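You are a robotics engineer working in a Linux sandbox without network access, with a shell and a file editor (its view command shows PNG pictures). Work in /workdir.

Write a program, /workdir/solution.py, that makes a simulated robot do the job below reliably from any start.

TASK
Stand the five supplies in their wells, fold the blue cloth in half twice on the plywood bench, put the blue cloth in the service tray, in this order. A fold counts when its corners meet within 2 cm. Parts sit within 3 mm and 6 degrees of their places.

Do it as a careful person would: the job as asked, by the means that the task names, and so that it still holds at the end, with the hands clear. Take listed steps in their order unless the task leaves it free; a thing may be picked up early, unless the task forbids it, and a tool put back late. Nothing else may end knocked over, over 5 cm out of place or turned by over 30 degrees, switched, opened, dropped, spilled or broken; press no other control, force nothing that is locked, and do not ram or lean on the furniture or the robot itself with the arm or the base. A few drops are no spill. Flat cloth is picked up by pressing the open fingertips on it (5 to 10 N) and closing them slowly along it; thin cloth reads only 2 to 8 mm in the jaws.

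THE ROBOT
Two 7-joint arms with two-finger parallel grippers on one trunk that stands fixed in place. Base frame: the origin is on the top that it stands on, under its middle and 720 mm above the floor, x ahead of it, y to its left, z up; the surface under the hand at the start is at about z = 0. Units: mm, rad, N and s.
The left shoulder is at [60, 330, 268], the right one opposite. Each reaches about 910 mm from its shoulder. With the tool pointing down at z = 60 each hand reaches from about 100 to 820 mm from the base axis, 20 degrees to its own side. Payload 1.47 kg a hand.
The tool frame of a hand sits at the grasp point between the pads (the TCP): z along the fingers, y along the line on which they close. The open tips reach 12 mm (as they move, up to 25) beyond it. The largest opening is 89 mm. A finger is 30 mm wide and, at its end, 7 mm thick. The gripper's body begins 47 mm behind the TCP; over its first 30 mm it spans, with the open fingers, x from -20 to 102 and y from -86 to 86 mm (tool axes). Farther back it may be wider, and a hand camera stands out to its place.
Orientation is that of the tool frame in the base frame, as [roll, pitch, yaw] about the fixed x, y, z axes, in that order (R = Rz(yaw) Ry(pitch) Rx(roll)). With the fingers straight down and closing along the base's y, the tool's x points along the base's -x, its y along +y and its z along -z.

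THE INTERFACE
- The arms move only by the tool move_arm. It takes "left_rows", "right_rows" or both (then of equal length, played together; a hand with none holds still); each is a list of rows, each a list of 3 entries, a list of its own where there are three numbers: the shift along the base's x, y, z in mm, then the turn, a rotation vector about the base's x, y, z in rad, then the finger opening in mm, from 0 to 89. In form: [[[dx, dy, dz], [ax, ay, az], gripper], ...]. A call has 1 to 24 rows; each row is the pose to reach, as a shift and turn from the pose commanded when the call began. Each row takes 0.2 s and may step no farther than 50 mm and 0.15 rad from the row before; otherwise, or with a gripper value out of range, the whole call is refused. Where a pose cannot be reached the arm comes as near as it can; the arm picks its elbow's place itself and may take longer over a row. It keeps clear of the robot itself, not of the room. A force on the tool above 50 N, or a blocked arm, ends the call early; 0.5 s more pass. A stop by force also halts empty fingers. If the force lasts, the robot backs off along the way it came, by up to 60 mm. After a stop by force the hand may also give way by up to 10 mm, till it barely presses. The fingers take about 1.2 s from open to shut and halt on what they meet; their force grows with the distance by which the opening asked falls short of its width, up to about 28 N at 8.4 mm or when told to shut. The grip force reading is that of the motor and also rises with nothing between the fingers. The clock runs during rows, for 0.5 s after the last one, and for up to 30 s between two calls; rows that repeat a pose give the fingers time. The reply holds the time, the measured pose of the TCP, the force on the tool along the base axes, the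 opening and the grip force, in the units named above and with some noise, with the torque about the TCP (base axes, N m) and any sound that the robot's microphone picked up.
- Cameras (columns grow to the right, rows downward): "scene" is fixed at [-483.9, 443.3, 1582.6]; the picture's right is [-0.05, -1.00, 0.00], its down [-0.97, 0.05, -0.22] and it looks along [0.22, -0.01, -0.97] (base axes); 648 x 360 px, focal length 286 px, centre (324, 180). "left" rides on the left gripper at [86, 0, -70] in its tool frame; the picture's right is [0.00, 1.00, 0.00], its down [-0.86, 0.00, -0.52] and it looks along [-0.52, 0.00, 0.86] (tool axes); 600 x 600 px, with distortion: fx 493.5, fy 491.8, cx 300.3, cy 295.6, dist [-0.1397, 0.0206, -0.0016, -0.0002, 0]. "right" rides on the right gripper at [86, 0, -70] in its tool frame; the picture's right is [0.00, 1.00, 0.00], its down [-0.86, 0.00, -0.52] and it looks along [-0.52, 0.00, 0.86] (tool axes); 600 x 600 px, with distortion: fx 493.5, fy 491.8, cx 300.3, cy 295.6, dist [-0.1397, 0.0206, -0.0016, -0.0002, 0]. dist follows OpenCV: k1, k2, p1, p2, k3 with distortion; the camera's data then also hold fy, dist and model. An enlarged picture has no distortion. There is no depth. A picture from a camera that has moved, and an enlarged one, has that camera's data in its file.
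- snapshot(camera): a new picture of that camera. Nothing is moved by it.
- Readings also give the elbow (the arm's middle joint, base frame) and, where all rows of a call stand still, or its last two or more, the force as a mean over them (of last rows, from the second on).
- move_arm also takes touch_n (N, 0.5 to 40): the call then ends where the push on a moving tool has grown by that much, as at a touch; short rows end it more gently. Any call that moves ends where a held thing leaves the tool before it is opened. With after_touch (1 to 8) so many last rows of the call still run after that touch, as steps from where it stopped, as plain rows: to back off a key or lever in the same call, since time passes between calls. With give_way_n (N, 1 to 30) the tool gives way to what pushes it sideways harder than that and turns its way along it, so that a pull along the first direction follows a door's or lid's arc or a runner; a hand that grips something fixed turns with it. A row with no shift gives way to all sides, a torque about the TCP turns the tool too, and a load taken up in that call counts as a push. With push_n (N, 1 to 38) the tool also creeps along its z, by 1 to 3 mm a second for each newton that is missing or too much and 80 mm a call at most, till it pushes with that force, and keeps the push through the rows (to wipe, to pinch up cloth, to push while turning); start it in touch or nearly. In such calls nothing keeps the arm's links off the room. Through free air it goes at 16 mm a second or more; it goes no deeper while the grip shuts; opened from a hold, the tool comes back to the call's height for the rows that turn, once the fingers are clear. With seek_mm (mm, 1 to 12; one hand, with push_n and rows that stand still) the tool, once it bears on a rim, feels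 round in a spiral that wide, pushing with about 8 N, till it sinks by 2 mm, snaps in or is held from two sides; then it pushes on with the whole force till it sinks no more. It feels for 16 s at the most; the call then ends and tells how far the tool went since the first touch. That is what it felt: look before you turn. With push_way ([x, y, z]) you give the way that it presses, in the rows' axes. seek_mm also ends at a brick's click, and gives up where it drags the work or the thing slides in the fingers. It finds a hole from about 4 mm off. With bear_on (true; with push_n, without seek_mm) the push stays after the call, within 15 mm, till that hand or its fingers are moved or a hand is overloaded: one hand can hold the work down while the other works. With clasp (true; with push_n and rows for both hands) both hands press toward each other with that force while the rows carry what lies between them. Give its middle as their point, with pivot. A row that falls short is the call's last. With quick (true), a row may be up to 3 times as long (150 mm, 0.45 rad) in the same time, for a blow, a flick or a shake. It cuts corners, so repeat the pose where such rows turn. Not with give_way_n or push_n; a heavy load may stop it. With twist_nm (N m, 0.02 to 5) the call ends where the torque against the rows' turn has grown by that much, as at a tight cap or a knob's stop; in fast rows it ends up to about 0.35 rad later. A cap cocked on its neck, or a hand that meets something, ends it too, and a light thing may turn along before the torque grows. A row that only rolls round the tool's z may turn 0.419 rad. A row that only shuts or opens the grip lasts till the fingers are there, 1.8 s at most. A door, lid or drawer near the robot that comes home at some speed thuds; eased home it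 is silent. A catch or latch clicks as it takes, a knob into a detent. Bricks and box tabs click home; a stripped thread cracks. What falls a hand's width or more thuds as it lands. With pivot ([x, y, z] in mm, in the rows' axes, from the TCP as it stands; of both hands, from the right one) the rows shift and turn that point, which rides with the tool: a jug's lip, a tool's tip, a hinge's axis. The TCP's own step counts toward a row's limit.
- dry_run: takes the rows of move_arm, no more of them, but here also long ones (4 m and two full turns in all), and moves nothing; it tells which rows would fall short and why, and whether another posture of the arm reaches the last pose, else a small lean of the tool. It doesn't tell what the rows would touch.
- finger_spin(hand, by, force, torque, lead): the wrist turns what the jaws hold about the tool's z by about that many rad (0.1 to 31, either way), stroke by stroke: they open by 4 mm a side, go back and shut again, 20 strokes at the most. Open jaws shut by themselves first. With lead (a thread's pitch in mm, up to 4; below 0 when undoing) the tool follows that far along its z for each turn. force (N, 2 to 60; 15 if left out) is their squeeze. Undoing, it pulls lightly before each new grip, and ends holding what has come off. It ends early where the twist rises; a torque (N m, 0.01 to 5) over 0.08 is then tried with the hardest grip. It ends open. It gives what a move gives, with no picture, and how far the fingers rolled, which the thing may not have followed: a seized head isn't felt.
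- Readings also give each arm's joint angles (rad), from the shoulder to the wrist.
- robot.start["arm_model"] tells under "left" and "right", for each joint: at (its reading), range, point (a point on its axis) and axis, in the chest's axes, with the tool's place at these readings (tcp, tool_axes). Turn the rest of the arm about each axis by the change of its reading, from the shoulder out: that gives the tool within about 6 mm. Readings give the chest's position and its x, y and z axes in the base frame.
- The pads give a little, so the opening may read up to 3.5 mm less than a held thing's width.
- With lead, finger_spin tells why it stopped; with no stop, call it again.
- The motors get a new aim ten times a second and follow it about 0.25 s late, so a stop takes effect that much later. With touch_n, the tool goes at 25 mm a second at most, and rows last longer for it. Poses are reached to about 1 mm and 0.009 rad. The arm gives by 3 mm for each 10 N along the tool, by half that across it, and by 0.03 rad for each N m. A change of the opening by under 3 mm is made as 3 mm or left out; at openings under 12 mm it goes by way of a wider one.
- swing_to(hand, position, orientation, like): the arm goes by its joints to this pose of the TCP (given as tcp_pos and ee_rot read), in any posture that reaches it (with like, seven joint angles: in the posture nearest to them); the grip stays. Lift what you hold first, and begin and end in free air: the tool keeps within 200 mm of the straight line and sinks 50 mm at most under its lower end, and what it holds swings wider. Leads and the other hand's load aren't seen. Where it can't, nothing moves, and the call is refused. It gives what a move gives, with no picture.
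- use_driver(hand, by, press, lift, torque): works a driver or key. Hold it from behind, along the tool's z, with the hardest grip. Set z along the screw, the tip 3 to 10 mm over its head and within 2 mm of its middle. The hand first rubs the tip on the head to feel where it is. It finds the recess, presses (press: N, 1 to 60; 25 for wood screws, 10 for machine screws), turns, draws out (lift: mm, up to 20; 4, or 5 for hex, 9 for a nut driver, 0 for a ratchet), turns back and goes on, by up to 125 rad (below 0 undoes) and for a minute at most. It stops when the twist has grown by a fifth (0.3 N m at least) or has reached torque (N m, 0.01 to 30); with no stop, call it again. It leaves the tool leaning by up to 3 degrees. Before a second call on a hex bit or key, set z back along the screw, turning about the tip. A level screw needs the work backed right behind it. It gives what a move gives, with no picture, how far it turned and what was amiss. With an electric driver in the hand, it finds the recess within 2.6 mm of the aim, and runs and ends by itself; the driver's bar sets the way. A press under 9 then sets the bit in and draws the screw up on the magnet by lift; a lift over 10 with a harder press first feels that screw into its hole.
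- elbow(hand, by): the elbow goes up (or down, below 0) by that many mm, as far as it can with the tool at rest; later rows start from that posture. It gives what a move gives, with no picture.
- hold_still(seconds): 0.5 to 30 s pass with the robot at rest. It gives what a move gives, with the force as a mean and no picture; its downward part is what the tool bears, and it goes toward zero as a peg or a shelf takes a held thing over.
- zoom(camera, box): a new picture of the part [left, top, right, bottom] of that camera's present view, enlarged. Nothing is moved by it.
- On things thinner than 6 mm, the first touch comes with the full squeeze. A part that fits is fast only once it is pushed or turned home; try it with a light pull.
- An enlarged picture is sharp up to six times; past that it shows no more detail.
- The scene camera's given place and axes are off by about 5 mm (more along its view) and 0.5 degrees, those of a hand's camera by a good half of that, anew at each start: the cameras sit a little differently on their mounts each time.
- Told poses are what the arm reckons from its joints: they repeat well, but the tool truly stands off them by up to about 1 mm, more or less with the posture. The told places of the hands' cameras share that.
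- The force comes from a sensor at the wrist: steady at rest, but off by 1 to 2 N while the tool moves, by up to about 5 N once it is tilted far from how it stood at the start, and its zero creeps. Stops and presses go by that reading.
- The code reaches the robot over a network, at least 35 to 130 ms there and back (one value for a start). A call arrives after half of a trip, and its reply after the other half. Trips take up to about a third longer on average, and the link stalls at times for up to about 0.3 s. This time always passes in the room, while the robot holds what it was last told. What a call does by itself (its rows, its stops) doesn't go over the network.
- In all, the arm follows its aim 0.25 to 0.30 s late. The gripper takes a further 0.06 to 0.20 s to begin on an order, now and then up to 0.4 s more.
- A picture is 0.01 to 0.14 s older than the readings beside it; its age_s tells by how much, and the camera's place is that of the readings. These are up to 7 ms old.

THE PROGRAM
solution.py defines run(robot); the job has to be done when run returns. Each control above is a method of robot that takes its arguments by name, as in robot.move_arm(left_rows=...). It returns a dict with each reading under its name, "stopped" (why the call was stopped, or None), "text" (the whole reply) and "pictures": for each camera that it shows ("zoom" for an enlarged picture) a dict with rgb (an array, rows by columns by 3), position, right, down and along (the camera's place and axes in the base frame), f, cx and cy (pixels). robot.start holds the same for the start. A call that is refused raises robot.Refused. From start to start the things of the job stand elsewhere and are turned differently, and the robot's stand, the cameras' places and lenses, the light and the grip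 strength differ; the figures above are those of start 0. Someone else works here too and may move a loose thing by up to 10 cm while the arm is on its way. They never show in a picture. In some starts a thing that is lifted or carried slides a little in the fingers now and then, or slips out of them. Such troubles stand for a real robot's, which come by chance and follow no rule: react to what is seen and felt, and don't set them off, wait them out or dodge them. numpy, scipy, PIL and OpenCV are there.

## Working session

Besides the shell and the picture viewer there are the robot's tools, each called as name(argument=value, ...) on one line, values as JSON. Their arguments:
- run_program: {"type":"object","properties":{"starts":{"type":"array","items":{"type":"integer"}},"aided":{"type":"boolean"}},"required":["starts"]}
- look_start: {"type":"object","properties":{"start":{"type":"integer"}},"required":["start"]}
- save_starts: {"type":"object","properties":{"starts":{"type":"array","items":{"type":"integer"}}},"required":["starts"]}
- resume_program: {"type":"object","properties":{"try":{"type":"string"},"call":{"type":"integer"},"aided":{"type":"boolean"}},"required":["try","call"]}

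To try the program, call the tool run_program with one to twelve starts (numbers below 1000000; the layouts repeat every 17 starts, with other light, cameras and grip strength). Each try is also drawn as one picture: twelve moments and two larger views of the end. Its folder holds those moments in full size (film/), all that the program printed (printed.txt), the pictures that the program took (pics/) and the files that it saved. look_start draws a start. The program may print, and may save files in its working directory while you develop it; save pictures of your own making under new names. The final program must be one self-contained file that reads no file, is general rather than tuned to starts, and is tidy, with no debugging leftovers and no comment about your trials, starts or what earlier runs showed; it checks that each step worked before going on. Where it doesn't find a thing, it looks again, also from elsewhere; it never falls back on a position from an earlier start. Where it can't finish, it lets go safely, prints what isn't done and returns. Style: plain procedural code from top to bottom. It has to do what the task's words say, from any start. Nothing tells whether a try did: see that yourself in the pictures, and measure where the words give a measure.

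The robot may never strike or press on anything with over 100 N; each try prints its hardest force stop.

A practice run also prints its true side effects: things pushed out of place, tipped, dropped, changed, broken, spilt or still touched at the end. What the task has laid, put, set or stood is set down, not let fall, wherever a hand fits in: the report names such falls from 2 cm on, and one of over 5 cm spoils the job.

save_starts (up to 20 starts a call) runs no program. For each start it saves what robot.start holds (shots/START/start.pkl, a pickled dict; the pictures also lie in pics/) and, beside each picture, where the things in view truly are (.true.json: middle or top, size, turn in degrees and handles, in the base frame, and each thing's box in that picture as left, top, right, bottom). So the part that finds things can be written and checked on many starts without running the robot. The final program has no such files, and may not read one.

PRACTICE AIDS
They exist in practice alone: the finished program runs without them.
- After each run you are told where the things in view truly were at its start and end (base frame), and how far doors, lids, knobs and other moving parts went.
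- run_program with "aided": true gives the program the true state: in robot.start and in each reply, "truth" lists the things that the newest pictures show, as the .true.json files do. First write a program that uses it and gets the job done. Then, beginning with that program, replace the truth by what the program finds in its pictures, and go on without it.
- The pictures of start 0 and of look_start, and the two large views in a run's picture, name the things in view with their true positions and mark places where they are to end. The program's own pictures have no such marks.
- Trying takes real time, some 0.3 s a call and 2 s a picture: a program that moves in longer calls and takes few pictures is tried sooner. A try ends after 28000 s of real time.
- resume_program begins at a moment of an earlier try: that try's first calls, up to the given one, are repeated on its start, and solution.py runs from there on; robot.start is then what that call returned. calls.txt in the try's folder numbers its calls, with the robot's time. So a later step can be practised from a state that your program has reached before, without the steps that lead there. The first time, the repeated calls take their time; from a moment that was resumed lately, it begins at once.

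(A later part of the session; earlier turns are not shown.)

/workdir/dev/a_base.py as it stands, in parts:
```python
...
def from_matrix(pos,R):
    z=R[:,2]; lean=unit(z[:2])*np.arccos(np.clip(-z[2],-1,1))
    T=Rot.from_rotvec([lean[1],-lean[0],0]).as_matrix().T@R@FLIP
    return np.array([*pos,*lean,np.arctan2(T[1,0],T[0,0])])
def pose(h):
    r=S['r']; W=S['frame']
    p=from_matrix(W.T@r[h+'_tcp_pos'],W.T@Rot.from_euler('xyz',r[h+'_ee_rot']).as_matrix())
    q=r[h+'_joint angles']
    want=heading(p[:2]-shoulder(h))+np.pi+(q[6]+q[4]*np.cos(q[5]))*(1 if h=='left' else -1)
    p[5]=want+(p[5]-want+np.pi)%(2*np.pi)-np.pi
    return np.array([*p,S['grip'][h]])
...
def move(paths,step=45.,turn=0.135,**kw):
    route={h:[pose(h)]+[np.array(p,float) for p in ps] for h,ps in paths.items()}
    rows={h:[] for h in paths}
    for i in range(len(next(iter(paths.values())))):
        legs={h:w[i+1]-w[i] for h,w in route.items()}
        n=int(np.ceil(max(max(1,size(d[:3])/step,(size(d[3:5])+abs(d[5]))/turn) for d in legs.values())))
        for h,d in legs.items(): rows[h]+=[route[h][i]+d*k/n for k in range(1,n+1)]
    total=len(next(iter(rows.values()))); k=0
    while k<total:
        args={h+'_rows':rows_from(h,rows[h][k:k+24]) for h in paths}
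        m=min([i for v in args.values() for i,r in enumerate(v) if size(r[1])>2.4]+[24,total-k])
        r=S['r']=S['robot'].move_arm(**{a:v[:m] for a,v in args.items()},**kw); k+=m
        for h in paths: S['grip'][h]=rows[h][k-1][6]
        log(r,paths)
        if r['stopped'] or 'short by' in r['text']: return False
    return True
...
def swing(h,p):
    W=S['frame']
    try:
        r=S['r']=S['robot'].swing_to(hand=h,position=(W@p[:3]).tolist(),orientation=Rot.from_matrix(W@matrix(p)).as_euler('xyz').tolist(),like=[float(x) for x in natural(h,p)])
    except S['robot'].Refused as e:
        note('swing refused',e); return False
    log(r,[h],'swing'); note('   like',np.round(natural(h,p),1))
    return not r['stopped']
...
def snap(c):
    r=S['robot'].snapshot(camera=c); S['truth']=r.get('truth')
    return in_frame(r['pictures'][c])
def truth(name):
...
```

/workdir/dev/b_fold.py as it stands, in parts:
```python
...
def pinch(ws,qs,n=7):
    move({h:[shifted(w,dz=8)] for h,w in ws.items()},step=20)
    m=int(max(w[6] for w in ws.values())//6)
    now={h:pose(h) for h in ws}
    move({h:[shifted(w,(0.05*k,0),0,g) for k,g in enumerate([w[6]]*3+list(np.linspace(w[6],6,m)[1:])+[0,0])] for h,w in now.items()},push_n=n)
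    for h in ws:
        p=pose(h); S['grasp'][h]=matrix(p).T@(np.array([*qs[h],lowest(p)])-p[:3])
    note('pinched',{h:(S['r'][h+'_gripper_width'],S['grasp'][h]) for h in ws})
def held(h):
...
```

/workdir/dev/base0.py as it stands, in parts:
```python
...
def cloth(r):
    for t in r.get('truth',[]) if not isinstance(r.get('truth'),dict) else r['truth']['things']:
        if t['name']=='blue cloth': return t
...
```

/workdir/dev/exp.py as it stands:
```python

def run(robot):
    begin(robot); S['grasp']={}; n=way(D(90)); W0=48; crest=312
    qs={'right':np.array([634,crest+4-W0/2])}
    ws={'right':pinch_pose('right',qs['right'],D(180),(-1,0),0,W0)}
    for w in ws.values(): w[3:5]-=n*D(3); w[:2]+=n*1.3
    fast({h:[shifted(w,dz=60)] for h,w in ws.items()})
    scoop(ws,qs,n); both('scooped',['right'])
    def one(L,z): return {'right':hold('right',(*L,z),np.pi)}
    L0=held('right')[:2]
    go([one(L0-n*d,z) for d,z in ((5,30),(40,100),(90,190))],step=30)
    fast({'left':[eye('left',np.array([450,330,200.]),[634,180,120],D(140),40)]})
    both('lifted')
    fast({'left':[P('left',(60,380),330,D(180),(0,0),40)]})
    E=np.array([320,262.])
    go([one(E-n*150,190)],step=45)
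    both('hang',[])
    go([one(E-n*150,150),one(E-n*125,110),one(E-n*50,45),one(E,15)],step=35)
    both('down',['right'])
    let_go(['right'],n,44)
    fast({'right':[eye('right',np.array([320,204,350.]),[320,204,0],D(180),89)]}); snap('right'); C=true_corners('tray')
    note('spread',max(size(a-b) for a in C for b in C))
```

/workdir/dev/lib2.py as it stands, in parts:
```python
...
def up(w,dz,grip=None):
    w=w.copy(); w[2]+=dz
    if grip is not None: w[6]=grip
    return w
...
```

View /tmp/m.png

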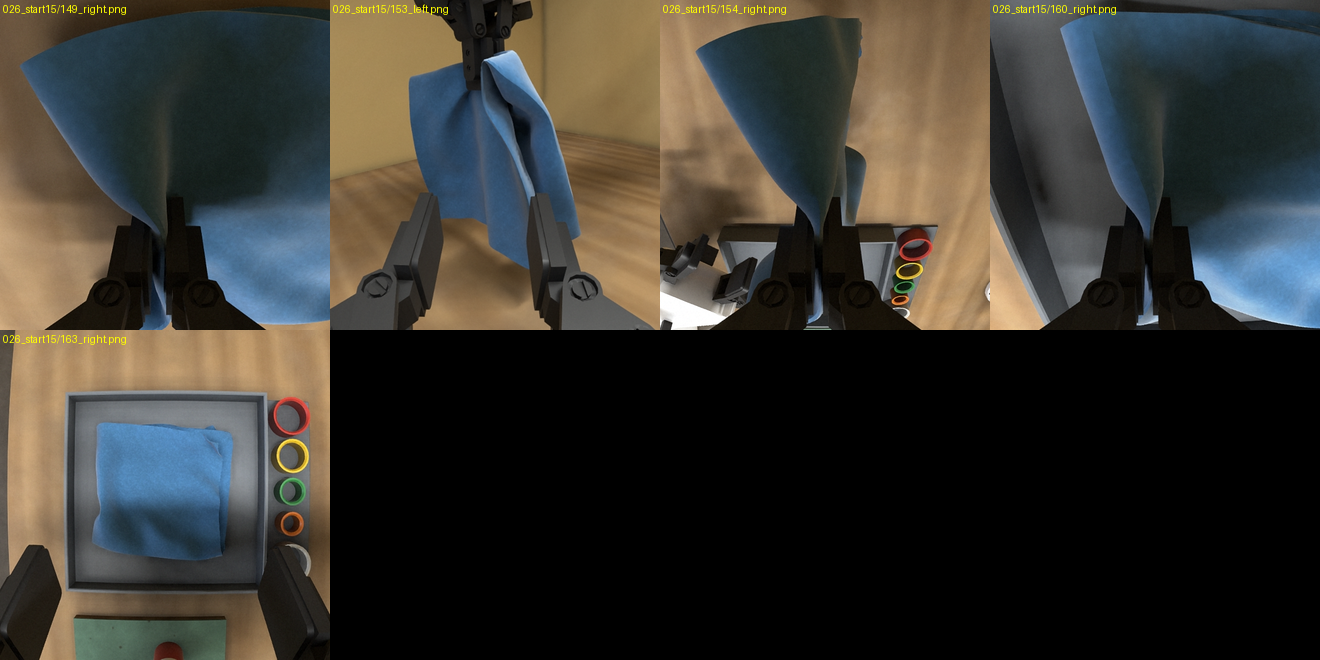

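```bash
cd /workdir; cp dev/exp.py dev/old/exp_carry.py; cat dev/old/lib2.py; echo -----; sed -n '/^def run/,$p' runs/008_start0/solution.py | head -120; ls runs
```

```text
U=way(D(-45));V=way(D(45))
def xy(u,v): return U*u+V*v
def uv(p): return np.array([np.asarray(p)[...,:2]@U,np.asarray(p)[...,:2]@V]).T
def project(pic,pts):
    d=np.asarray(pts,float)-pic['position']; z=d@pic['along']
    z=np.where(z>1,z,np.nan); x=d@pic['right']/z; y=d@pic['down']/z
    k1,k2,p1,p2,k3=pic.get('dist',np.zeros(5)); r2=x*x+y*y
    s=np.where(r2<1.3,1+r2*(k1+r2*(k2+r2*k3)),np.nan)
    return np.stack([pic['cx']+pic['f']*(x*s+2*p1*x*y+p2*(r2+2*x*x)),pic['cy']+pic.get('fy',pic['f'])*(y*s+p1*(r2+2*y*y)+2*p2*x*y)],-1)
U0,V0,NU,NV=400,-350,760,760
def topview(pic,z=2.):
    uu,vv=np.meshgrid(U0+np.arange(NU),V0+np.arange(NV))
    pts=np.dstack([uu*U[0]+vv*V[0],uu*U[1]+vv*V[1],np.full(uu.shape,z)])
    px=np.nan_to_num(project(pic,pts),nan=-9).astype(np.float32)
    return cv2.remap(np.ascontiguousarray(pic['rgb']),px[...,0],px[...,1],cv2.INTER_LINEAR)
def cloth_mask(top):
    f=cv2.GaussianBlur(top.astype(np.float32),(0,0),0.8)
    r,g,b=f[...,0],f[...,1],f[...,2]
    blue=(b-r)/(b+r+12)
    core=((blue>0.1)&(g>r*1.1)&(b>25)).astype(np.uint8)
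    core[:,:int(S['edge']-U0+2)]=0
    core=cv2.morphologyEx(core,cv2.MORPH_OPEN,np.ones((3,3),np.uint8))
    disc=lambda n: cv2.getStructuringElement(cv2.MORPH_ELLIPSE,(n,n))
    m=(cv2.dilate(core,disc(5))|cv2.morphologyEx(core,cv2.MORPH_CLOSE,disc(25)))&(blue>-0.1)
    n,lab=cv2.connectedComponents(m)
    if n<2: return None
    k=1+np.argmax(np.bincount(lab.ravel(),(core*blue**2).ravel(),minlength=n)[1:])
    c=max(cv2.findContours((lab==k).astype(np.uint8),cv2.RETR_EXTERNAL,cv2.CHAIN_APPROX_NONE)[0],key=len)
    m=np.zeros_like(m); cv2.drawContours(m,[c],-1,1,-1)
    return m,c[:,0]
def tips(m,c,rad=28):
    yy,xx=np.mgrid[-rad:rad+1,-rad:rad+1].astype(np.float32); disc=(xx*xx+yy*yy<=rad*rad).astype(np.float32)
    f=m.astype(np.float32)
    cov,mx,my=[cv2.filter2D(f,-1,k,borderType=cv2.BORDER_CONSTANT)[c[:,1],c[:,0]] for k in (disc/disc.sum(),disc*xx,disc*yy)]
    out=[]
    for i in np.argsort(cov):
        if cov[i]>0.43: break
        p=c[i]+[U0,V0]
        if all(np.linalg.norm(p-q[0])>25 for q in out): out.append((p.astype(float),unit([mx[i],my[i]]),float(cov[i])))
    return out
def wrist_dist(h,p):
    z=matrix(p)[:,2]; d=p[:3]-247*z-np.array([*SHOULDER[h],268]); a=unit(np.array([*(p[:2]-SHOULDER[h]),0]))
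    n=unit(np.cross(np.cross(z,a),z)) if z[2]<-0.05 else np.array([0,0,1.])
    return np.linalg.norm(d-76*n)
def R(h,q,z,yaw,grip=None,along=None,least=0,far=622):
    "pose at bench point q with the least lean that reaches it"
    p=xy(*q); along=unit(p-SHOULDER[h]) if along is None else along
    for a in np.arange(least,80,2.5):
        w=P(h,p,z,yaw,along*D(a),grip)
        if wrist_dist(h,w)<far: break
    return w
def tipz(w):
    a=np.linalg.norm(w[3:5]); return 24.5*np.cos(a)+10*np.sin(a)
def pinch_pose(h,q,across,grip=40,least=0):
    "tips at bench point q, closing along bench direction across"
    p=xy(*q); c=xy(*across); side=np.array([-c[1],c[0]])
    if side@(p-SHOULDER[h])<0: side=-side
    w=R(h,q,25,heading(-side),grip,side,least,630)
    a=np.linalg.norm(w[3:5]); w[2]=tipz(w); w[:2]-=side*(24.5*np.sin(a)-min(10,a*60)*np.cos(a))
    return w
def up(w,dz,grip=None):
    w=w.copy(); w[2]+=dz
    if grip is not None: w[6]=grip
    return w
def fast(paths): return move(paths,step=120,turn=0.38,quick=True)
def raw(rows,**kw):
    r=S['r']=S['robot'].move_arm(**{h+'_rows':[[[float(x) for x in a],[0.,0.,0.],float(g)] for a,g in v] for h,v in rows.items()},**kw)
    for h,v in rows.items(): S['grip'][h]=v[-1][1]
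    log(r,rows,'raw'); return r
def pinch(ws,hover=60):
    fast({h:[up(w,hover)] for h,w in ws.items()})
    move({h:[up(w,7)] for h,w in ws.items()},step=20)
    g=next(iter(ws.values()))[6]
    r=raw({h:[((0,0,0),x) for x in [g,g,g,*np.linspace(g,0,7)[1:],0]] for h in ws},push_n=6)
    return r
def look(name,cq=(700,120)):
    c=xy(*cq); fast({'right':[eye('right',np.array([*c,590]),[*c,0],heading(-U),89)]})
    pic=snap('right'); top=topview(pic); res=cloth_mask(top)
    S['n']=S.get('n',0)+1
    t=truth('blue cloth'); tp=tips(*res) if res else []
    pickle.dump(dict(pic=pic,truth=t,edge=S['edge'],left=pose('left')),open(f"L{S['n']:02d}_{name}.pkl",'wb'))
    im=np.ascontiguousarray(top[...,::-1]).copy()
    if res: cv2.drawContours(im,[res[1][:,None]],-1,(255,255,255),1)
    for p,d,c in tp: cv2.circle(im,tuple(int(x) for x in p-[U0,V0]),5,(0,255,255),1)
    if t:
        for k in t['own_corners']: cv2.circle(im,tuple(int(x) for x in uv(np.array(k))-[U0,V0]),4,(0,0,255),-1)
    cv2.imwrite(f"L{S['n']:02d}_{name}.png",im[::-1])
    note('look',name,'area',res[0].sum() if res else None,[(p.tolist(),round(c,2)) for p,d,c in tp])
    return res,tp
def release(*hs,rise=120):
    w={h:np.array([*pose(h),40]) for h in hs}; move({h:[w[h]]*3 for h in hs}); move({h:[up(w[h],rise)] for h in hs})
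-----
def run(robot):
    begin(robot)
    tray=uv(np.array(truth('service tray')['centre'])); S['edge']=tray[0]+122
    UL=max(S['edge']+70,530); VF=min(tray[1]+210,335)
    YL=heading(-U)
    parkL=P('left',xy(200,380),330,YL,U*D(20),40)
    fast({'left':[parkL],'right':[P('right',(480,-450),330,D(90))]})
    res,tp=look('heap',(760,60))
    base=uv(SHOULDER['right']); A=np.array([UL,VF])
    p,d,c=min([t for t in tp if np.linalg.norm(t[0]-base)<690],key=lambda t:t[2])
    for it in range(3):
        note('pick',p,d,c)
        w=pinch_pose('right',p+d*8,d); pinch({'right':w},90)
        yaw=w[5]
        move({'right':[up(w,200,0),R('right',(UL+130,VF-490),505,yaw,0)]})
        move({'right':[R('right',(UL+5,VF-15),40,yaw,0),R('right',A,30,yaw,0)]},step=40)
        release('right')
        res,tp=look('cone',(UL+110,100))
        p,d,c=max(tp,key=lambda t:np.linalg.norm(t[0]-A))
        a,ad,ac=min(tp,key=lambda t:np.linalg.norm(t[0]-A)+t[2]*100)
        note('length',np.linalg.norm(p-a))
        if np.linalg.norm(p-a)>425: break
    fast({'right':[P('right',xy(780,0),330,YL,(0,0),40)]})
    w=pinch_pose('left',a+ad*10,(0,1),least=15); pinch({'left':w},90)
    A=a+ad*10
    for it in range(3):
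        cand=[t for t in tp if 280<np.linalg.norm(t[0]-A)<365 and t[0][0]>S['edge']+35 and t[0][1]<VF-100]
        if not cand: break
        p,d,c=min(cand,key=lambda t:t[2]+abs(np.linalg.norm(t[0]-A)-315)/300)
        q=p+d*8; dist=np.linalg.norm(q-A)-15
        note('pick',p,d,c,dist)
        w=pinch_pose('right',q,d); pinch({'right':w},90)
        a0=heading(q-A); yaw=w[5]; yr=P('right',xy(UL+280,100),0,YL)[5]
        Ls=[];Rs=[]
        for s,z in ((0,100),(0.33,240),(0.66,360),(1,410)):
            l=A+(np.array([UL,150])-A)*s; r=l+way(a0*(1-s))*(dist-25)
            Ls.append(R('left',l,z,YL,0,along=U,least=20+z/10)); Rs.append(R('right',r,z,yaw+(yr-yaw)*s,0))
        move({'left':Ls,'right':Rs})
        move({'right':[R('right',(UL+min(dist+40,370),150),410,yr,0)]},step=10,touch_n=2.5)
        got=uv(pose('right'))[0]-uv(pose('left'))[0]; note('stretch',dist,got); dist=got-8
        def pair(v,z,g=0): return {'left':R('left',(UL,v),z,YL,0,along=U,least=20+z/10),'right':R('right',(UL+dist+g,v),z,yr,0)}
        ps=[pair(VF-380,405),pair(VF-190,220),pair(VF-15,42),pair(VF,32)]
        move({h:[p[h] for p in ps[:1]] for h in ps[0]})
        move({h:[p[h] for p in ps[1:]] for h in ps[0]},step=40)
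        release('right'); A=np.array([UL+8,VF])
        res,tp=look('pair%d'%it,(UL+140,120))
        if res[0].sum()>95000: break
    release('left'); fast({'left':[parkL]})
    look('end',(UL+140,120))
    print(truth('blue cloth')['lies_open'])
002_start8
003_start8
004_start8
005_start1
005_start14
005_start2
005_start8
006_start14
006_start2
006_start8
007_start0
007_start1
007_start15
007_start2
007_start3
007_start8
008_start0
008_start1
008_start12
008_start15
008_start2
008_start3
008_start4
008_start8
009_start15
010_start15
011_start15
012_start15
013_start15
014_start15
015_start15
016_start15
017_start15
018_start15
019_start15
020_start15
021_start15
022_start15
023_start15
024_start15
025_start15
026_start15
```

```bash
cd /workdir; cp dev/a_base.py dev/old/a_base1.py; cp dev/b_fold.py dev/old/b_fold1.py; rm dev/lib1.py dev/lib2.py dev/base0.py dev/b_fold.py dev/a_base.py; mkdir -p src; cat > src/1_motion.py <<'EOF'
import cv2
import numpy as np
from scipy.optimize import least_squares
from scipy.spatial.transform import Rotation as Rot

HANDS = ('left', 'right')
DEG = np.pi / 180
DOWN = np.diag([-1., 1., -1.])
SHOULDER_Z = 268
CAMERA_AT = np.array([86., 0., -70.])
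CAMERA_TILT = 31.15 * DEG
U, V = np.array([1., 0.]), np.array([0., 1.])

# What is known while the program runs: the robot, its last reply, the bench frame and so on.
S = {}


# ---------------------------------------------------------------- geometry
# All places are in the bench frame: u along the bench, v across it, z up.
# A pose is [u, v, z, lean toward u, lean toward v, yaw, finger opening].

def size(v):
    return float(np.linalg.norm(v))


def unit(v):
    return np.asarray(v, float) / max(size(v), 1e-9)


def heading(v):
    return np.arctan2(v[1], v[0])


def way(angle):
    return np.array([np.cos(angle), np.sin(angle)])


def across(v):
    return np.array([-v[1], v[0]])


def shoulder(hand):
    return (S['frame'].T @ [60, 330 if hand == 'left' else -330, 0])[:2]


def axes(p):
    return Rot.from_rotvec([p[4], -p[3], 0]).as_matrix() @ Rot.from_euler('z', p[5]).as_matrix() @ DOWN


def lean_and_yaw(R):
    lean = unit(R[:2, 2]) * np.arccos(np.clip(-R[2, 2], -1, 1))
    turn = Rot.from_rotvec([lean[1], -lean[0], 0]).as_matrix().T @ R @ DOWN
    return lean, np.arctan2(turn[1, 0], turn[0, 0])


def make_pose(hand, at, yaw, lean=(0, 0), grip=None):
    """A pose whose yaw is unwound into the range of the wrist."""
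    outward = heading(np.asarray(at)[:2] - shoulder(hand))
    return np.array([*at, *lean, outward + (yaw - outward) % (2 * np.pi), S['grip'][hand] if grip is None else grip])


def pose(hand):
    """The present pose of a hand."""
    reply, frame = S['reply'], S['frame']
    at = frame.T @ reply[hand + '_tcp_pos']
    lean, yaw = lean_and_yaw(frame.T @ Rot.from_euler('xyz', reply[hand + '_ee_rot']).as_matrix())
    q = reply[hand + '_joint angles']
    wound = heading(at[:2] - shoulder(hand)) + np.pi + (q[6] + q[4] * np.cos(q[5])) * (1 if hand == 'left' else -1)
    return np.array([*at, *lean, wound + (yaw - wound + np.pi) % (2 * np.pi) - np.pi, S['grip'][hand]])


def shifted(p, by=(0, 0), up=0, grip=None):
    return np.array([p[0] + by[0], p[1] + by[1], p[2] + up, *p[3:6], p[6] if grip is None else grip])


def tip_length(opening):
    return np.interp(opening, [40, 50, 60, 70, 80, 89], [24.5, 22.6, 21, 18.5, 15.5, 12])


def tip_height(p):
    """The height of the lowest corner of the fingertips."""
    R = axes(p)
    return p[2] + R[2, 2] * tip_length(p[6]) - 15 * abs(R[2, 0]) - (p[6] / 2 + 5) * abs(R[2, 1])


def stretch_of(hand, p):
    """The distance from shoulder to wrist that a pose needs."""
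    z = axes(p)[:, 2]
    d = p[:3] - 247 * z - [*shoulder(hand), SHOULDER_Z]
    return size(d - 76 * unit(d - z * (d @ z)))


def leaning(hand, at, point, yaw, toward=None, least=0, grip=None):
    """The pose that puts a point of the tool at a place, leaning no more than its reach needs."""
    toward = unit(np.asarray(at)[:2] - shoulder(hand) if toward is None else toward)
    for angle in np.arange(least, 88, 2) * DEG:
        p = make_pose(hand, at, yaw, toward * angle, grip)
        p[:3] -= axes(p) @ point
        p[2] += max(0, 2 - tip_height(p))
        if stretch_of(hand, p) < 624 - 14 * angle:
            break
    return p


def camera_pose(hand, at, target, yaw, grip=89):
    """The pose that has the hand's camera at a place, looking at a target."""
    along = unit(np.subtract(target, at))
    down = np.array([*way(yaw), 0])
    down = unit(down - along * (down @ along))
    c, s = np.cos(CAMERA_TILT), np.sin(CAMERA_TILT)
    R = np.array([np.cross(down, along), down, along]).T @ [[0, 1, 0], [-c, 0, -s], [-s, 0, c]]
    lean, yaw = lean_and_yaw(R)
    return make_pose(hand, at - R @ CAMERA_AT, yaw, lean, grip)


# ---------------------------------------------------------------- motion

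def opening(hand):
    return S['reply'][hand + '_gripper_width']


def rows_to(hand, poses):
    now, frame = pose(hand), S['frame']
    return [[(frame @ (p[:3] - now[:3])).tolist(),
             (frame @ Rot.from_matrix(axes(p) @ axes(now).T).as_rotvec()).tolist(),
             float(np.clip(p[6], 0, 89))] for p in poses]


def move(paths, step=45., turn=0.135, **options):
    """Moves the hands together through their lists of poses; False if a call ended early."""
    stops = {hand: [pose(hand), *path] for hand, path in paths.items()}
    rows = {hand: [] for hand in paths}
    for i in range(min(map(len, paths.values()))):
        legs = {hand: stops[hand][i + 1] - stops[hand][i] for hand in paths}
        n = int(np.ceil(max(max(1, size(d[:3]) / step, (size(d[3:5]) + abs(d[5])) / turn) for d in legs.values())))
        for hand, d in legs.items():
            rows[hand] += [stops[hand][i] + d * k / n for k in range(1, n + 1)]
    while any(rows.values()):
        batch = {hand: rows_to(hand, rows[hand][:24]) for hand in paths}
        n = min([len(r) for r in batch.values()] + [i for r in batch.values() for i, x in enumerate(r) if size(x[1]) > 2.4])
        reply = S['reply'] = S['robot'].move_arm(**{hand + '_rows': r[:n] for hand, r in batch.items()}, **options)
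        for hand in paths:
            S['grip'][hand] = rows[hand][n - 1][6]
            del rows[hand][:n]
        log(reply, paths)  #DBG
        if reply['stopped'] or 'short by' in reply['text']:
            return False
    return True


def move_fast(paths):
    return move(paths, step=120, turn=0.38, quick=True)


def elbow_up_joints(hand, p):
    """Rough joint angles of the plain posture, elbow up, for a pose."""
    side = 1 if hand == 'right' else -1
    wrist = p[:3] - 247 * axes(p)[:, 2] - [*shoulder(hand), SHOULDER_Z]
    outward, out = heading(wrist), size(wrist[:2]) - 60
    far = np.clip(np.hypot(out, wrist[2]), 120, 640)
    rise = np.arctan2(wrist[2], out) + np.arccos(np.clip((298**2 + far**2 - 351**2) / (2 * 298 * far), -1, 1))
    q2 = np.pi / 2 - rise - 0.18
    q4 = np.pi + 0.39 - np.arccos(np.clip((298**2 + 351**2 - far**2) / (2 * 298 * 351), -1, 1))
    q6 = max(0.3, q4 - q2 - p[3:5] @ way(outward))
    q1 = outward + heading(S['frame'][:2, 0])
    return [float(q) for q in (side * q1, q2, 0, q4, 0, q6, side * (np.pi - p[5] + outward))]


def travel(hand, p):
    """Takes an empty hand through free air, by its joints where that can be done."""
    frame = S['frame']
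    try:
        S['reply'] = S['robot'].swing_to(hand=hand, position=(frame @ p[:3]).tolist(), like=elbow_up_joints(hand, p),
                                         orientation=Rot.from_matrix(frame @ axes(p)).as_euler('xyz').tolist())
        log(S['reply'], [hand], 'swing')  #DBG
    except S['robot'].Refused as e:
        note('swing refused', p, e)  #DBG
        return move_fast({hand: [p]})
    return not S['reply']['stopped'] and (abs(p[6] - S['grip'][hand]) < 3 or move({hand: [p]}))


# ---------------------------------------------------------------- cameras

def take_picture(camera):
    reply = S['robot'].snapshot(camera=camera)
    S['truth'] = reply.get('truth')  #DBG
    picture = dict(reply['pictures'][camera])
    for key in ('position', 'right', 'down', 'along'):
        picture[key] = S['frame'].T @ np.array(picture[key], float)
    return picture


def project(picture, points):
    """The pixels at which points appear; NaN for those far outside the view."""
    d = np.asarray(points, float) - picture['position']
    depth = d @ picture['along']
    depth = np.where(depth > 1, depth, np.nan)
    x, y = d @ picture['right'] / depth, d @ picture['down'] / depth
    k1, k2, p1, p2, k3 = picture.get('dist', np.zeros(5))
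    r2 = x * x + y * y
    scale = np.where(r2 < 1.3, 1 + r2 * (k1 + r2 * (k2 + r2 * k3)), np.nan)
    return np.stack([picture['cx'] + picture['f'] * (x * scale + 2 * p1 * x * y + p2 * (r2 + 2 * x * x)),
                     picture['cy'] + picture.get('fy', picture['f']) * (y * scale + p1 * (r2 + 2 * y * y) + 2 * p2 * x * y)], -1)


def colours_at(picture, points):
    """The picture's colours at a two-dimensional array of points; black outside the view."""
    pixels = np.nan_to_num(project(picture, points), nan=-9).astype(np.float32)
    return cv2.remap(picture['rgb'].astype(np.float32), pixels[..., 0], pixels[..., 1], cv2.INTER_LINEAR)


def top_view(picture, low, high, z):
    """The picture as a map of the plane at height z, one pixel a millimetre; rows run along v."""
    u, v = np.meshgrid(np.arange(low[0], high[0]), np.arange(low[1], high[1]))
    return colours_at(picture, np.dstack([u, v, np.full(u.shape, z)]))

EOF
cat > src/0_debug.py <<'EOF'
import pickle
import numpy as np
LOG = open('log.txt', 'a', buffering=1)
np.set_printoptions(precision=1, suppress=True, linewidth=200)
def note(*a): print(*a, file=LOG)
def log(r, hs, tag=''):
    for h in hs:
        p = pose(h)
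        note(f"{r['time']:6.1f} {tag} {h[0]} {p[:3]} l{np.degrees(p[3:5]).round()} y{np.degrees(p[5]):.0f} F{S['frame'].T@r[h+'_wrist_force']} w{r[h+'_gripper_width']} q{np.round(r[h+'_joint angles'],1).tolist()}")
    std = ('time:', 'left_', 'right_', 'chest', 'left joints', 'right joints', 'stops so far')
    for l in r['text'].split('\n'):
        if not l.startswith(std): note('    >>', l)
def truth(name):
    for t in S.get('truth') or []:
        if t['name'] == name and 'centre' in t: return t
def true_corners(tag=''):
    t = truth('blue cloth')
    if not t: return None
    C = np.array(t['own_corners']) @ S['frame']
    d = [round(size(C[i] - C[j])) for i, j in ((0, 1), (1, 2), (2, 3), (3, 0), (0, 2), (1, 3))]
    note('   CLOTH', tag, round(S['reply']['time']), C.round().astype(int).tolist(), d, t['lies_open'], t['top_z']); return C
def keep(tag, **what):
    S['n'] = S.get('n', 0) + 1
    name = f"K{S['n']:02d}_{tag}"
    pickle.dump(dict(what, truth=S.get('truth'), frame=S['frame'], tray=S.get('tray')), open(name + '.pkl', 'wb'))
    return name
def keep_cloth(tag, picture, top, low, outline, marks=()):
    C = true_corners(tag)
    name = keep(tag, picture=picture)
    im = np.ascontiguousarray(top[..., ::-1].astype(np.uint8))
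    at = lambda p: tuple(int(x) for x in np.asarray(p)[:2] - low)
    if outline is not None: cv2.drawContours(im, [(outline - low).astype(np.int32)[:, None]], -1, (255, 255, 255), 1)
    for p in marks: cv2.circle(im, at(p), 7, (0, 255, 255), 1)
    for p in C if C is not None else []: cv2.circle(im, at(p), 4, (0, 0, 255), -1)
    cv2.imwrite(name + '.png', im[::-1])

EOF
cat > src/3_cloth.py <<'EOF'

# ---------------------------------------------------------------- seeing the cloth

SIDE = 330


def disc(diameter):
    return cv2.getStructuringElement(cv2.MORPH_ELLIPSE, (diameter, diameter))


def cloth_outline(top, low):
    """The outline of the largest blue patch in a top view, or None."""
    red, green, blue = cv2.split(cv2.GaussianBlur(top, (0, 0), 0.8))
    blueness = (blue - red) / (blue + red + 12)
    core = ((blueness > 0.18) & (green > 1.1 * red) & (blue > 25)).astype(np.uint8)
    core = cv2.morphologyEx(core, cv2.MORPH_OPEN, disc(3))
    if core.sum() < 1500:
        return None
    bench = cv2.dilate(core, disc(31)) > cv2.dilate(core, disc(15))
    limit = np.median(blueness[bench])
    near = cv2.dilate(core, disc(13)) | cv2.morphologyEx(core, cv2.MORPH_CLOSE, disc(35))
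    mask = near & (blueness > (limit + np.median(blueness[core > 0])) / 2 - 0.08)
    mask = cv2.morphologyEx(mask, cv2.MORPH_OPEN, disc(3))
    contours = cv2.findContours(mask, cv2.RETR_EXTERNAL, cv2.CHAIN_APPROX_NONE)[0]
    return max(contours, key=cv2.contourArea)[:, 0] + np.asarray(low, float)


def area_of(outline):
    return cv2.contourArea(outline.astype(np.float32))


def tips_of(outline, radius=30):
    """The outline's tips, sharpest first, each as (place, inward direction, share of a disc that is cloth)."""
    pixels = np.round(outline - outline.min(0) + radius + 1).astype(np.int32)
    mask = np.zeros(pixels.max(0)[::-1] + radius + 2, np.float32)
    cv2.drawContours(mask, [pixels[:, None]], -1, 1, -1)
    y, x = np.mgrid[-radius:radius + 1, -radius:radius + 1].astype(np.float32)
    ring = (x * x + y * y <= radius * radius).astype(np.float32)
    share, dx, dy = [cv2.filter2D(mask, -1, k)[pixels[:, 1], pixels[:, 0]] for k in (ring / ring.sum(), ring * x, ring * y)]
    tips = []
    for i in np.argsort(share):
        if share[i] < 0.45 and all(size(outline[i] - tip[0]) > 30 for tip in tips):
            tips.append((outline[i], unit([dx[i], dy[i]]), share[i]))
    return tips


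def fit_edge(outline, a, b):
    """The outline's straight edge near a to b, as (point, direction, share of its length that is on the line)."""
    point, along, length = (a + b) / 2, unit(b - a), size(b - a)
    for band in (14, 7, 4):
        s, off = (outline - point) @ along, (outline - point) @ across(along)
        chosen = (abs(s) < length / 2 - 6) & (abs(off) < band)
        if chosen.sum() < 20:
            return point, along, 0
        slope, offset = np.polyfit(s[chosen], off[chosen], 1)
        point, along = point + across(along) * offset, unit(along + across(along) * slope)
    return point, along, len(np.unique(np.floor(s[chosen] / 4))) * 4 / (length - 8)


def crossing(first, second):
    return first[0] + first[1] * np.linalg.solve(np.array([first[1], -second[1]]).T, second[0] - first[0])[0]


def side_middles(outline):
    """The middles of the left and right edges if the cloth lies spread out, else None."""
    tips = [tip[0] for tip in tips_of(outline) if tip[2] < 0.33]
    for a, b in [(a, b) for a in tips for b in tips]:
        if abs(size(b - a) - SIDE) > 16 or unit(b - a)[0] < 0.9 or area_of(outline) < 0.8 * SIDE**2:
            continue
        ahead = across(unit(b - a)) * 200
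        back, left, right = fit_edge(outline, a, b), fit_edge(outline, a, a + ahead), fit_edge(outline, b, b + ahead)
        note('   edges', a, b, np.round([back[2], left[2], right[2]], 2).tolist())  #DBG
        if min(back[2], left[2], right[2]) > 0.8:
            return crossing(back, left) + left[1] * SIDE / 2, crossing(back, right) + right[1] * SIDE / 2
    return None


def look_at_cloth(centre, height=590, tag='look'):
    travel('right', camera_pose('right', np.array([*centre, height]), [*centre, 0], np.pi))
    picture = take_picture('right')
    low = np.round([S['tray'][0] + 124, -400])
    top = top_view(picture, low, (1130, 480), 2.)
    outline = cloth_outline(top, low)
    keep_cloth(tag, picture, top, low, outline, [t[0] for t in tips_of(outline)] if outline is not None else [])  #DBG
    return outline


# ---------------------------------------------------------------- handling the cloth

def pinch_pose(hand, at, ridge, width, least=0):
    """Open fingertips on the bench at a place, set to raise a ridge along a direction."""
    toward = unit(ridge) * np.sign(ridge @ (at - shoulder(hand)))
    p = leaning(hand, (*at, 0), [0, 0, tip_length(width)], heading(-toward), toward, least, width)
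    return shifted(p, toward * min(15, 60 * size(p[3:5])), -tip_height(p))


def pinch(poses, push=6, still=(0, 0)):
    """Presses on the cloth and closes along it; the finger on the side `still` stays where it is."""
    move({hand: [shifted(p, up=45), shifted(p, up=9)] for hand, p in poses.items()}, step=25)
    rows = {}
    for hand in poses:
        p = pose(hand)
        widths = [p[6]] * 3 + list(np.linspace(p[6], 6, 9)[1:]) + [0, 0]
        rows[hand] = [shifted(p, np.multiply(still, (p[6] - max(w, 6)) / 2) + 0.03 * k, 0, w) for k, w in enumerate(widths)]
    move(rows, push_n=push)
    for hand in poses:
        R = axes(pose(hand))
        S['hold'][hand] = np.array([-np.clip(R[2, 0] * 40, -10, 10), 0, 22])
    note('   pinched', {h: opening(h) for h in poses})  #DBG


def holds_cloth(hand):
    return S['grip'][hand] == 0 and opening(hand) > 1.2


def held_at(hand):
    p = pose(hand)
    return p[:3] + axes(p) @ S['hold'][hand]


def carrying(hand, at, z, yaw, least=0, toward=None):
    return leaning(hand, (*at, z), S['hold'][hand], yaw, toward, least)


def move_pairs(pairs, step=38):
    return move({hand: [pair[hand] for pair in pairs] for hand in HANDS}, step=step)


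def let_go(hands, outward, width=32):
    """Opens while drawing off, so that neither finger drags the cloth."""
    rows = {}
    for hand in hands:
        steps = [(14, 7, 0), (22, 11, 0)] + [(width, width / 2 + by, up) for by, up in ((0, 3), (4, 15), (10, 40), (20, 110))]
        rows[hand] = [shifted(pose(hand), outward * by, up, w) for w, by, up in steps]
        rows[hand] = [shifted(p, up=max(0, 2 - tip_height(p))) for p in rows[hand]]
    move(rows)


def pinch_tip(hand, tip, depth=40):
    place, inward, _ = tip
    ridge = across(inward)
    if stretch_of(hand, pinch_pose(hand, place + inward * depth, ridge, 36)) > 615 or hand == 'left':
        ridge = unit(place - shoulder(hand))
    p = pinch_pose(hand, place + inward * depth, ridge, 36, 12 if hand == 'left' else 0)
    travel(hand, shifted(p, up=110))
    pinch({hand: p}, 8)
    move({hand: [shifted(pose(hand), up=20)]})
    return holds_cloth(hand)


def park_left():
    travel('left', make_pose('left', (200, 380, 330), np.pi, (20 * DEG, 0), 40))


def lay_out_long(tip, depth, anchor):
    """Lifts the cloth by a tip and lays it down lengthwise, so that a corner ends near the anchor."""
    if not pinch_tip('right', tip, depth):
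        return let_go(['right'], np.zeros(2))
    along = unit([0.35, -0.94])
    start, here, yaw = anchor - along * 35, held_at('right')[:2], pose('right')[5]
    move({'right': [carrying('right', (here + start) / 2, 380, yaw), carrying('right', start, 490, np.pi)]})
    move({'right': [carrying('right', start + along * s, z, np.pi) for s, z in ((160, 330), (320, 170), (480, 10))]}, step=40)
    let_go(['right'], along)


def lay_out_wide(anchor):
    """Lifts the cloth with both hands, pulls it taut and lays it down by dragging it toward the anchor."""
    start, yaw = held_at('left')[:2], pose('right')[5]
    line = held_at('right')[:2] - start
    span, top = size(line) - 20, np.array([anchor[0], 120])

    def pair(left, z, angle, span, right_yaw=np.pi):
        return {'left': carrying('left', left, z, np.pi, 20),
                'right': carrying('right', left + way(angle) * span, z, right_yaw)}
    move_pairs([pair(start + (top - start) * s, z, heading(line) * (1 - s), span, yaw + (np.pi - yaw) * s)
                for s, z in ((0, 100), (0.33, 230), (0.66, 330), (1, 380))], 45)
    if holds_cloth('left') and holds_cloth('right'):
        move({'right': [pair(top, 380, 0, 440)['right']]}, step=10, touch_n=3)
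        span = size(held_at('right') - held_at('left')) - 8
    note('   span', round(size(line)), round(span), opening('left'), opening('right'))  #DBG
    angle = -np.interp(span, [300, 430], [0, 30]) * DEG
    move_pairs([pair(anchor - V * 345, 355, angle, span)])
    move_pairs([pair(anchor - V * s, z, angle, span) for s, z in ((300, 290), (170, 155), (40, 30), (0, 8))])
    let_go(['right'], V)


def spread_cloth():
    """Spreads the cloth flat right of the tray; gives the middles of its side edges, or None."""
    anchor = np.array([max(S['tray'][0] + 190, 550), S['tray'][1] + 200])
    centre = np.array([anchor[0] + 150, 110])
    park_left()
    outline = look_at_cloth((760, 60), tag='heap')
    for attempt in range(3):
        for lay in range(4):
            tips = [tip for tip in tips_of(outline) if size(tip[0] - shoulder('right')) < 760]
            first = attempt == 0 and lay == 0
            tip = tips[0] if first else max(tips, key=lambda t: t[0][1] - 200 * t[2])
            lay_out_long(tip, 22 if first else 40, anchor)
            outline = look_at_cloth(centre, tag='long')
            corner = max(tips_of(outline), key=lambda t: t[0] @ [-0.35, 0.94] - 100 * t[2])
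            length = max(np.linalg.norm(outline - corner[0], axis=1))
            note('   length', round(length), corner)  #DBG
            if length > 350 and size(corner[0] - anchor) < 140:
                break
        travel('right', make_pose('right', (780, 0, 330), np.pi, grip=36))
        if pinch_tip('left', corner):
            for lay in range(4):
                hold = held_at('left')[:2]
                tips = [tip for tip in tips_of(outline) if tip[0][0] > S['tray'][0] + 135 and tip[0][1] < hold[1] - 100]
                ring = [tip for tip in tips if 265 < size(tip[0] - hold) < 335 and tip[2] < 0.36]
                tip = min(ring, key=lambda t: heading(t[0] - hold)) if ring else max(tips, key=lambda t: size(t[0] - hold))
                note('   pick', tip, bool(ring), round(size(tip[0] - hold)))  #DBG
                if pinch_tip('right', tip):
                    lay_out_wide(anchor)
                else:
                    let_go(['right'], np.zeros(2))
                outline = look_at_cloth(centre, tag='wide')
                if side_middles(outline) or not holds_cloth('left'):
                    break
        let_go(['left'], V)
        park_left()
        outline = look_at_cloth(centre, tag='spread')
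        middles = side_middles(outline)
        if middles:
            return middles
    return None


def fold_once(left, right):
    """Lifts the spread cloth by its middle line, so that it hangs doubled, and lays it down as a strip."""
    along = unit(right - left)
    bias = across(along) * 0
    poses = {'left': pinch_pose('left', left + along * 14 + bias, along, 36, 12),
             'right': pinch_pose('right', right - along * 18 + bias, along, 36)}
    for hand in HANDS:
        travel(hand, shifted(poses[hand], up=110))
    pinch(poses)
    start = held_at('left')[:2]
    span = size(held_at('right')[:2] - start)

    def pair(left, z, angle):
        return {'left': carrying('left', left, z, angle + np.pi, 15),
                'right': carrying('right', left + way(angle) * span, z, angle + np.pi)}
    angle = -65 * DEG
    end, back = np.array([max(S['tray'][0] + 157, 490), S['tray'][1] + 125]), across(way(angle))
    move_pairs([pair(start, z, heading(along)) for z in (60, 130, 200)], 30)
    move_pairs([pair(start + (end + back * 185 - start) * s, 200 - 20 * s, heading(along) * (1 - s) + angle * s)
                for s in (0.25, 0.5, 0.75, 1)])
    take_picture('scene'); true_corners('hang')  #DBG
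    move_pairs([pair(end + back * s, z, angle) for s, z in ((160, 145), (70, 62), (0, 9))])
    let_go(HANDS, -back)
    park_left()
    return look_at_cloth(end + way(angle) * 150 + back * 80, 480, 'strip')
EOF
cat > src/9_main.py <<'EOF'


def begin(robot):
    S.update(robot=robot, reply=robot.start, truth=robot.start.get('truth'), frame=Rot.from_euler('z', -45 * DEG).as_matrix(), hold={},
             grip={h: (89. if robot.start[h + '_gripper_width'] > 85 else 0. if robot.start[h + '_gripper_width'] < 10 else robot.start[h + '_gripper_width']) for h in HANDS})
    take_picture('scene')
    S['tray'] = (np.array(truth('service tray')['centre']) @ S['frame'])[:2]


def run(robot):
    begin(robot)
    middles = spread_cloth()
    if middles:
        fold_once(*middles)
    print('flat' if middles else 'not flat', round(S['reply']['time']))
EOF
cat > build.sh <<'EOF'
#!/bin/bash
cd /workdir; cat src/0_debug.py src/[1-8]_*.py ${1:-src/9_main.py} > solution.py; python3 -c "import solution"; rm -f log.txt
EOF
chmod +x build.sh; ./build.sh; python3 - <<'EOF'
import json,numpy as np
W=np.array([[1,1],[-1,1]])/2**.5
for s in range(17):
    T=json.load(open(f'/workdir/shots/{s}/pics/000_scene.true.json'))['things']
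    print(s,[(t['name'][:6],(np.array(t['centre'][:2])@W).round().tolist()) for t in T if 'centre' in t and t['name'] in('service tray','blue cloth','supplies mat')])
EOF
```

```text
0 [('blue c', [829.0, 42.0]), ('servic', [370.0, 120.0]), ('suppli', [126.0, 161.0])]
1 [('blue c', [692.0, -9.0]), ('servic', [270.0, 120.0]), ('suppli', [20.0, 170.0])]
2 [('blue c', [720.0, 33.0]), ('servic', [320.0, 120.0]), ('suppli', [70.0, 170.0])]
3 [('blue c', [831.0, 88.0]), ('servic', [370.0, 120.0]), ('suppli', [99.0, 161.0])]
4 [('blue c', [846.0, 59.0]), ('servic', [370.0, 120.0]), ('suppli', [76.0, 173.0])]
5 [('blue c', [759.0, 74.0]), ('servic', [320.0, 120.0]), ('suppli', [69.0, 190.0])]
6 [('blue c', [792.0, 33.0]), ('servic', [370.0, 120.0]), ('suppli', [110.0, 170.0])]
7 [('blue c', [725.0, 22.0]), ('servic', [320.0, 120.0]), ('suppli', [62.0, 169.0])]
8 [('blue c', [840.0, -6.0]), ('servic', [370.0, 120.0]), ('suppli', [120.0, 170.0])]
9 [('blue c', [827.0, 89.0]), ('servic', [370.0, 120.0]), ('suppli', [104.0, 183.0])]
10 [('blue c', [809.0, 86.0]), ('servic', [370.0, 120.0]), ('suppli', [105.0, 192.0])]
11 [('blue c', [735.0, 55.0]), ('servic', [320.0, 120.0]), ('suppli', [33.0, 173.0])]
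12 [('blue c', [804.0, -43.0]), ('servic', [370.0, 120.0]), ('suppli', [121.0, 177.0])]
13 [('blue c', [805.0, 30.0]), ('servic', [320.0, 120.0]), ('suppli', [65.0, 161.0])]
14 [('blue c', [802.0, 71.0]), ('servic', [320.0, 120.0]), ('suppli', [72.0, 167.0])]
15 [('blue c', [699.0, 90.0]), ('servic', [320.0, 170.0]), ('suppli', [55.0, 223.0])]
16 [('blue c', [771.0, -24.0]), ('servic', [320.0, 120.0]), ('suppli', [70.0, 170.0])]
```

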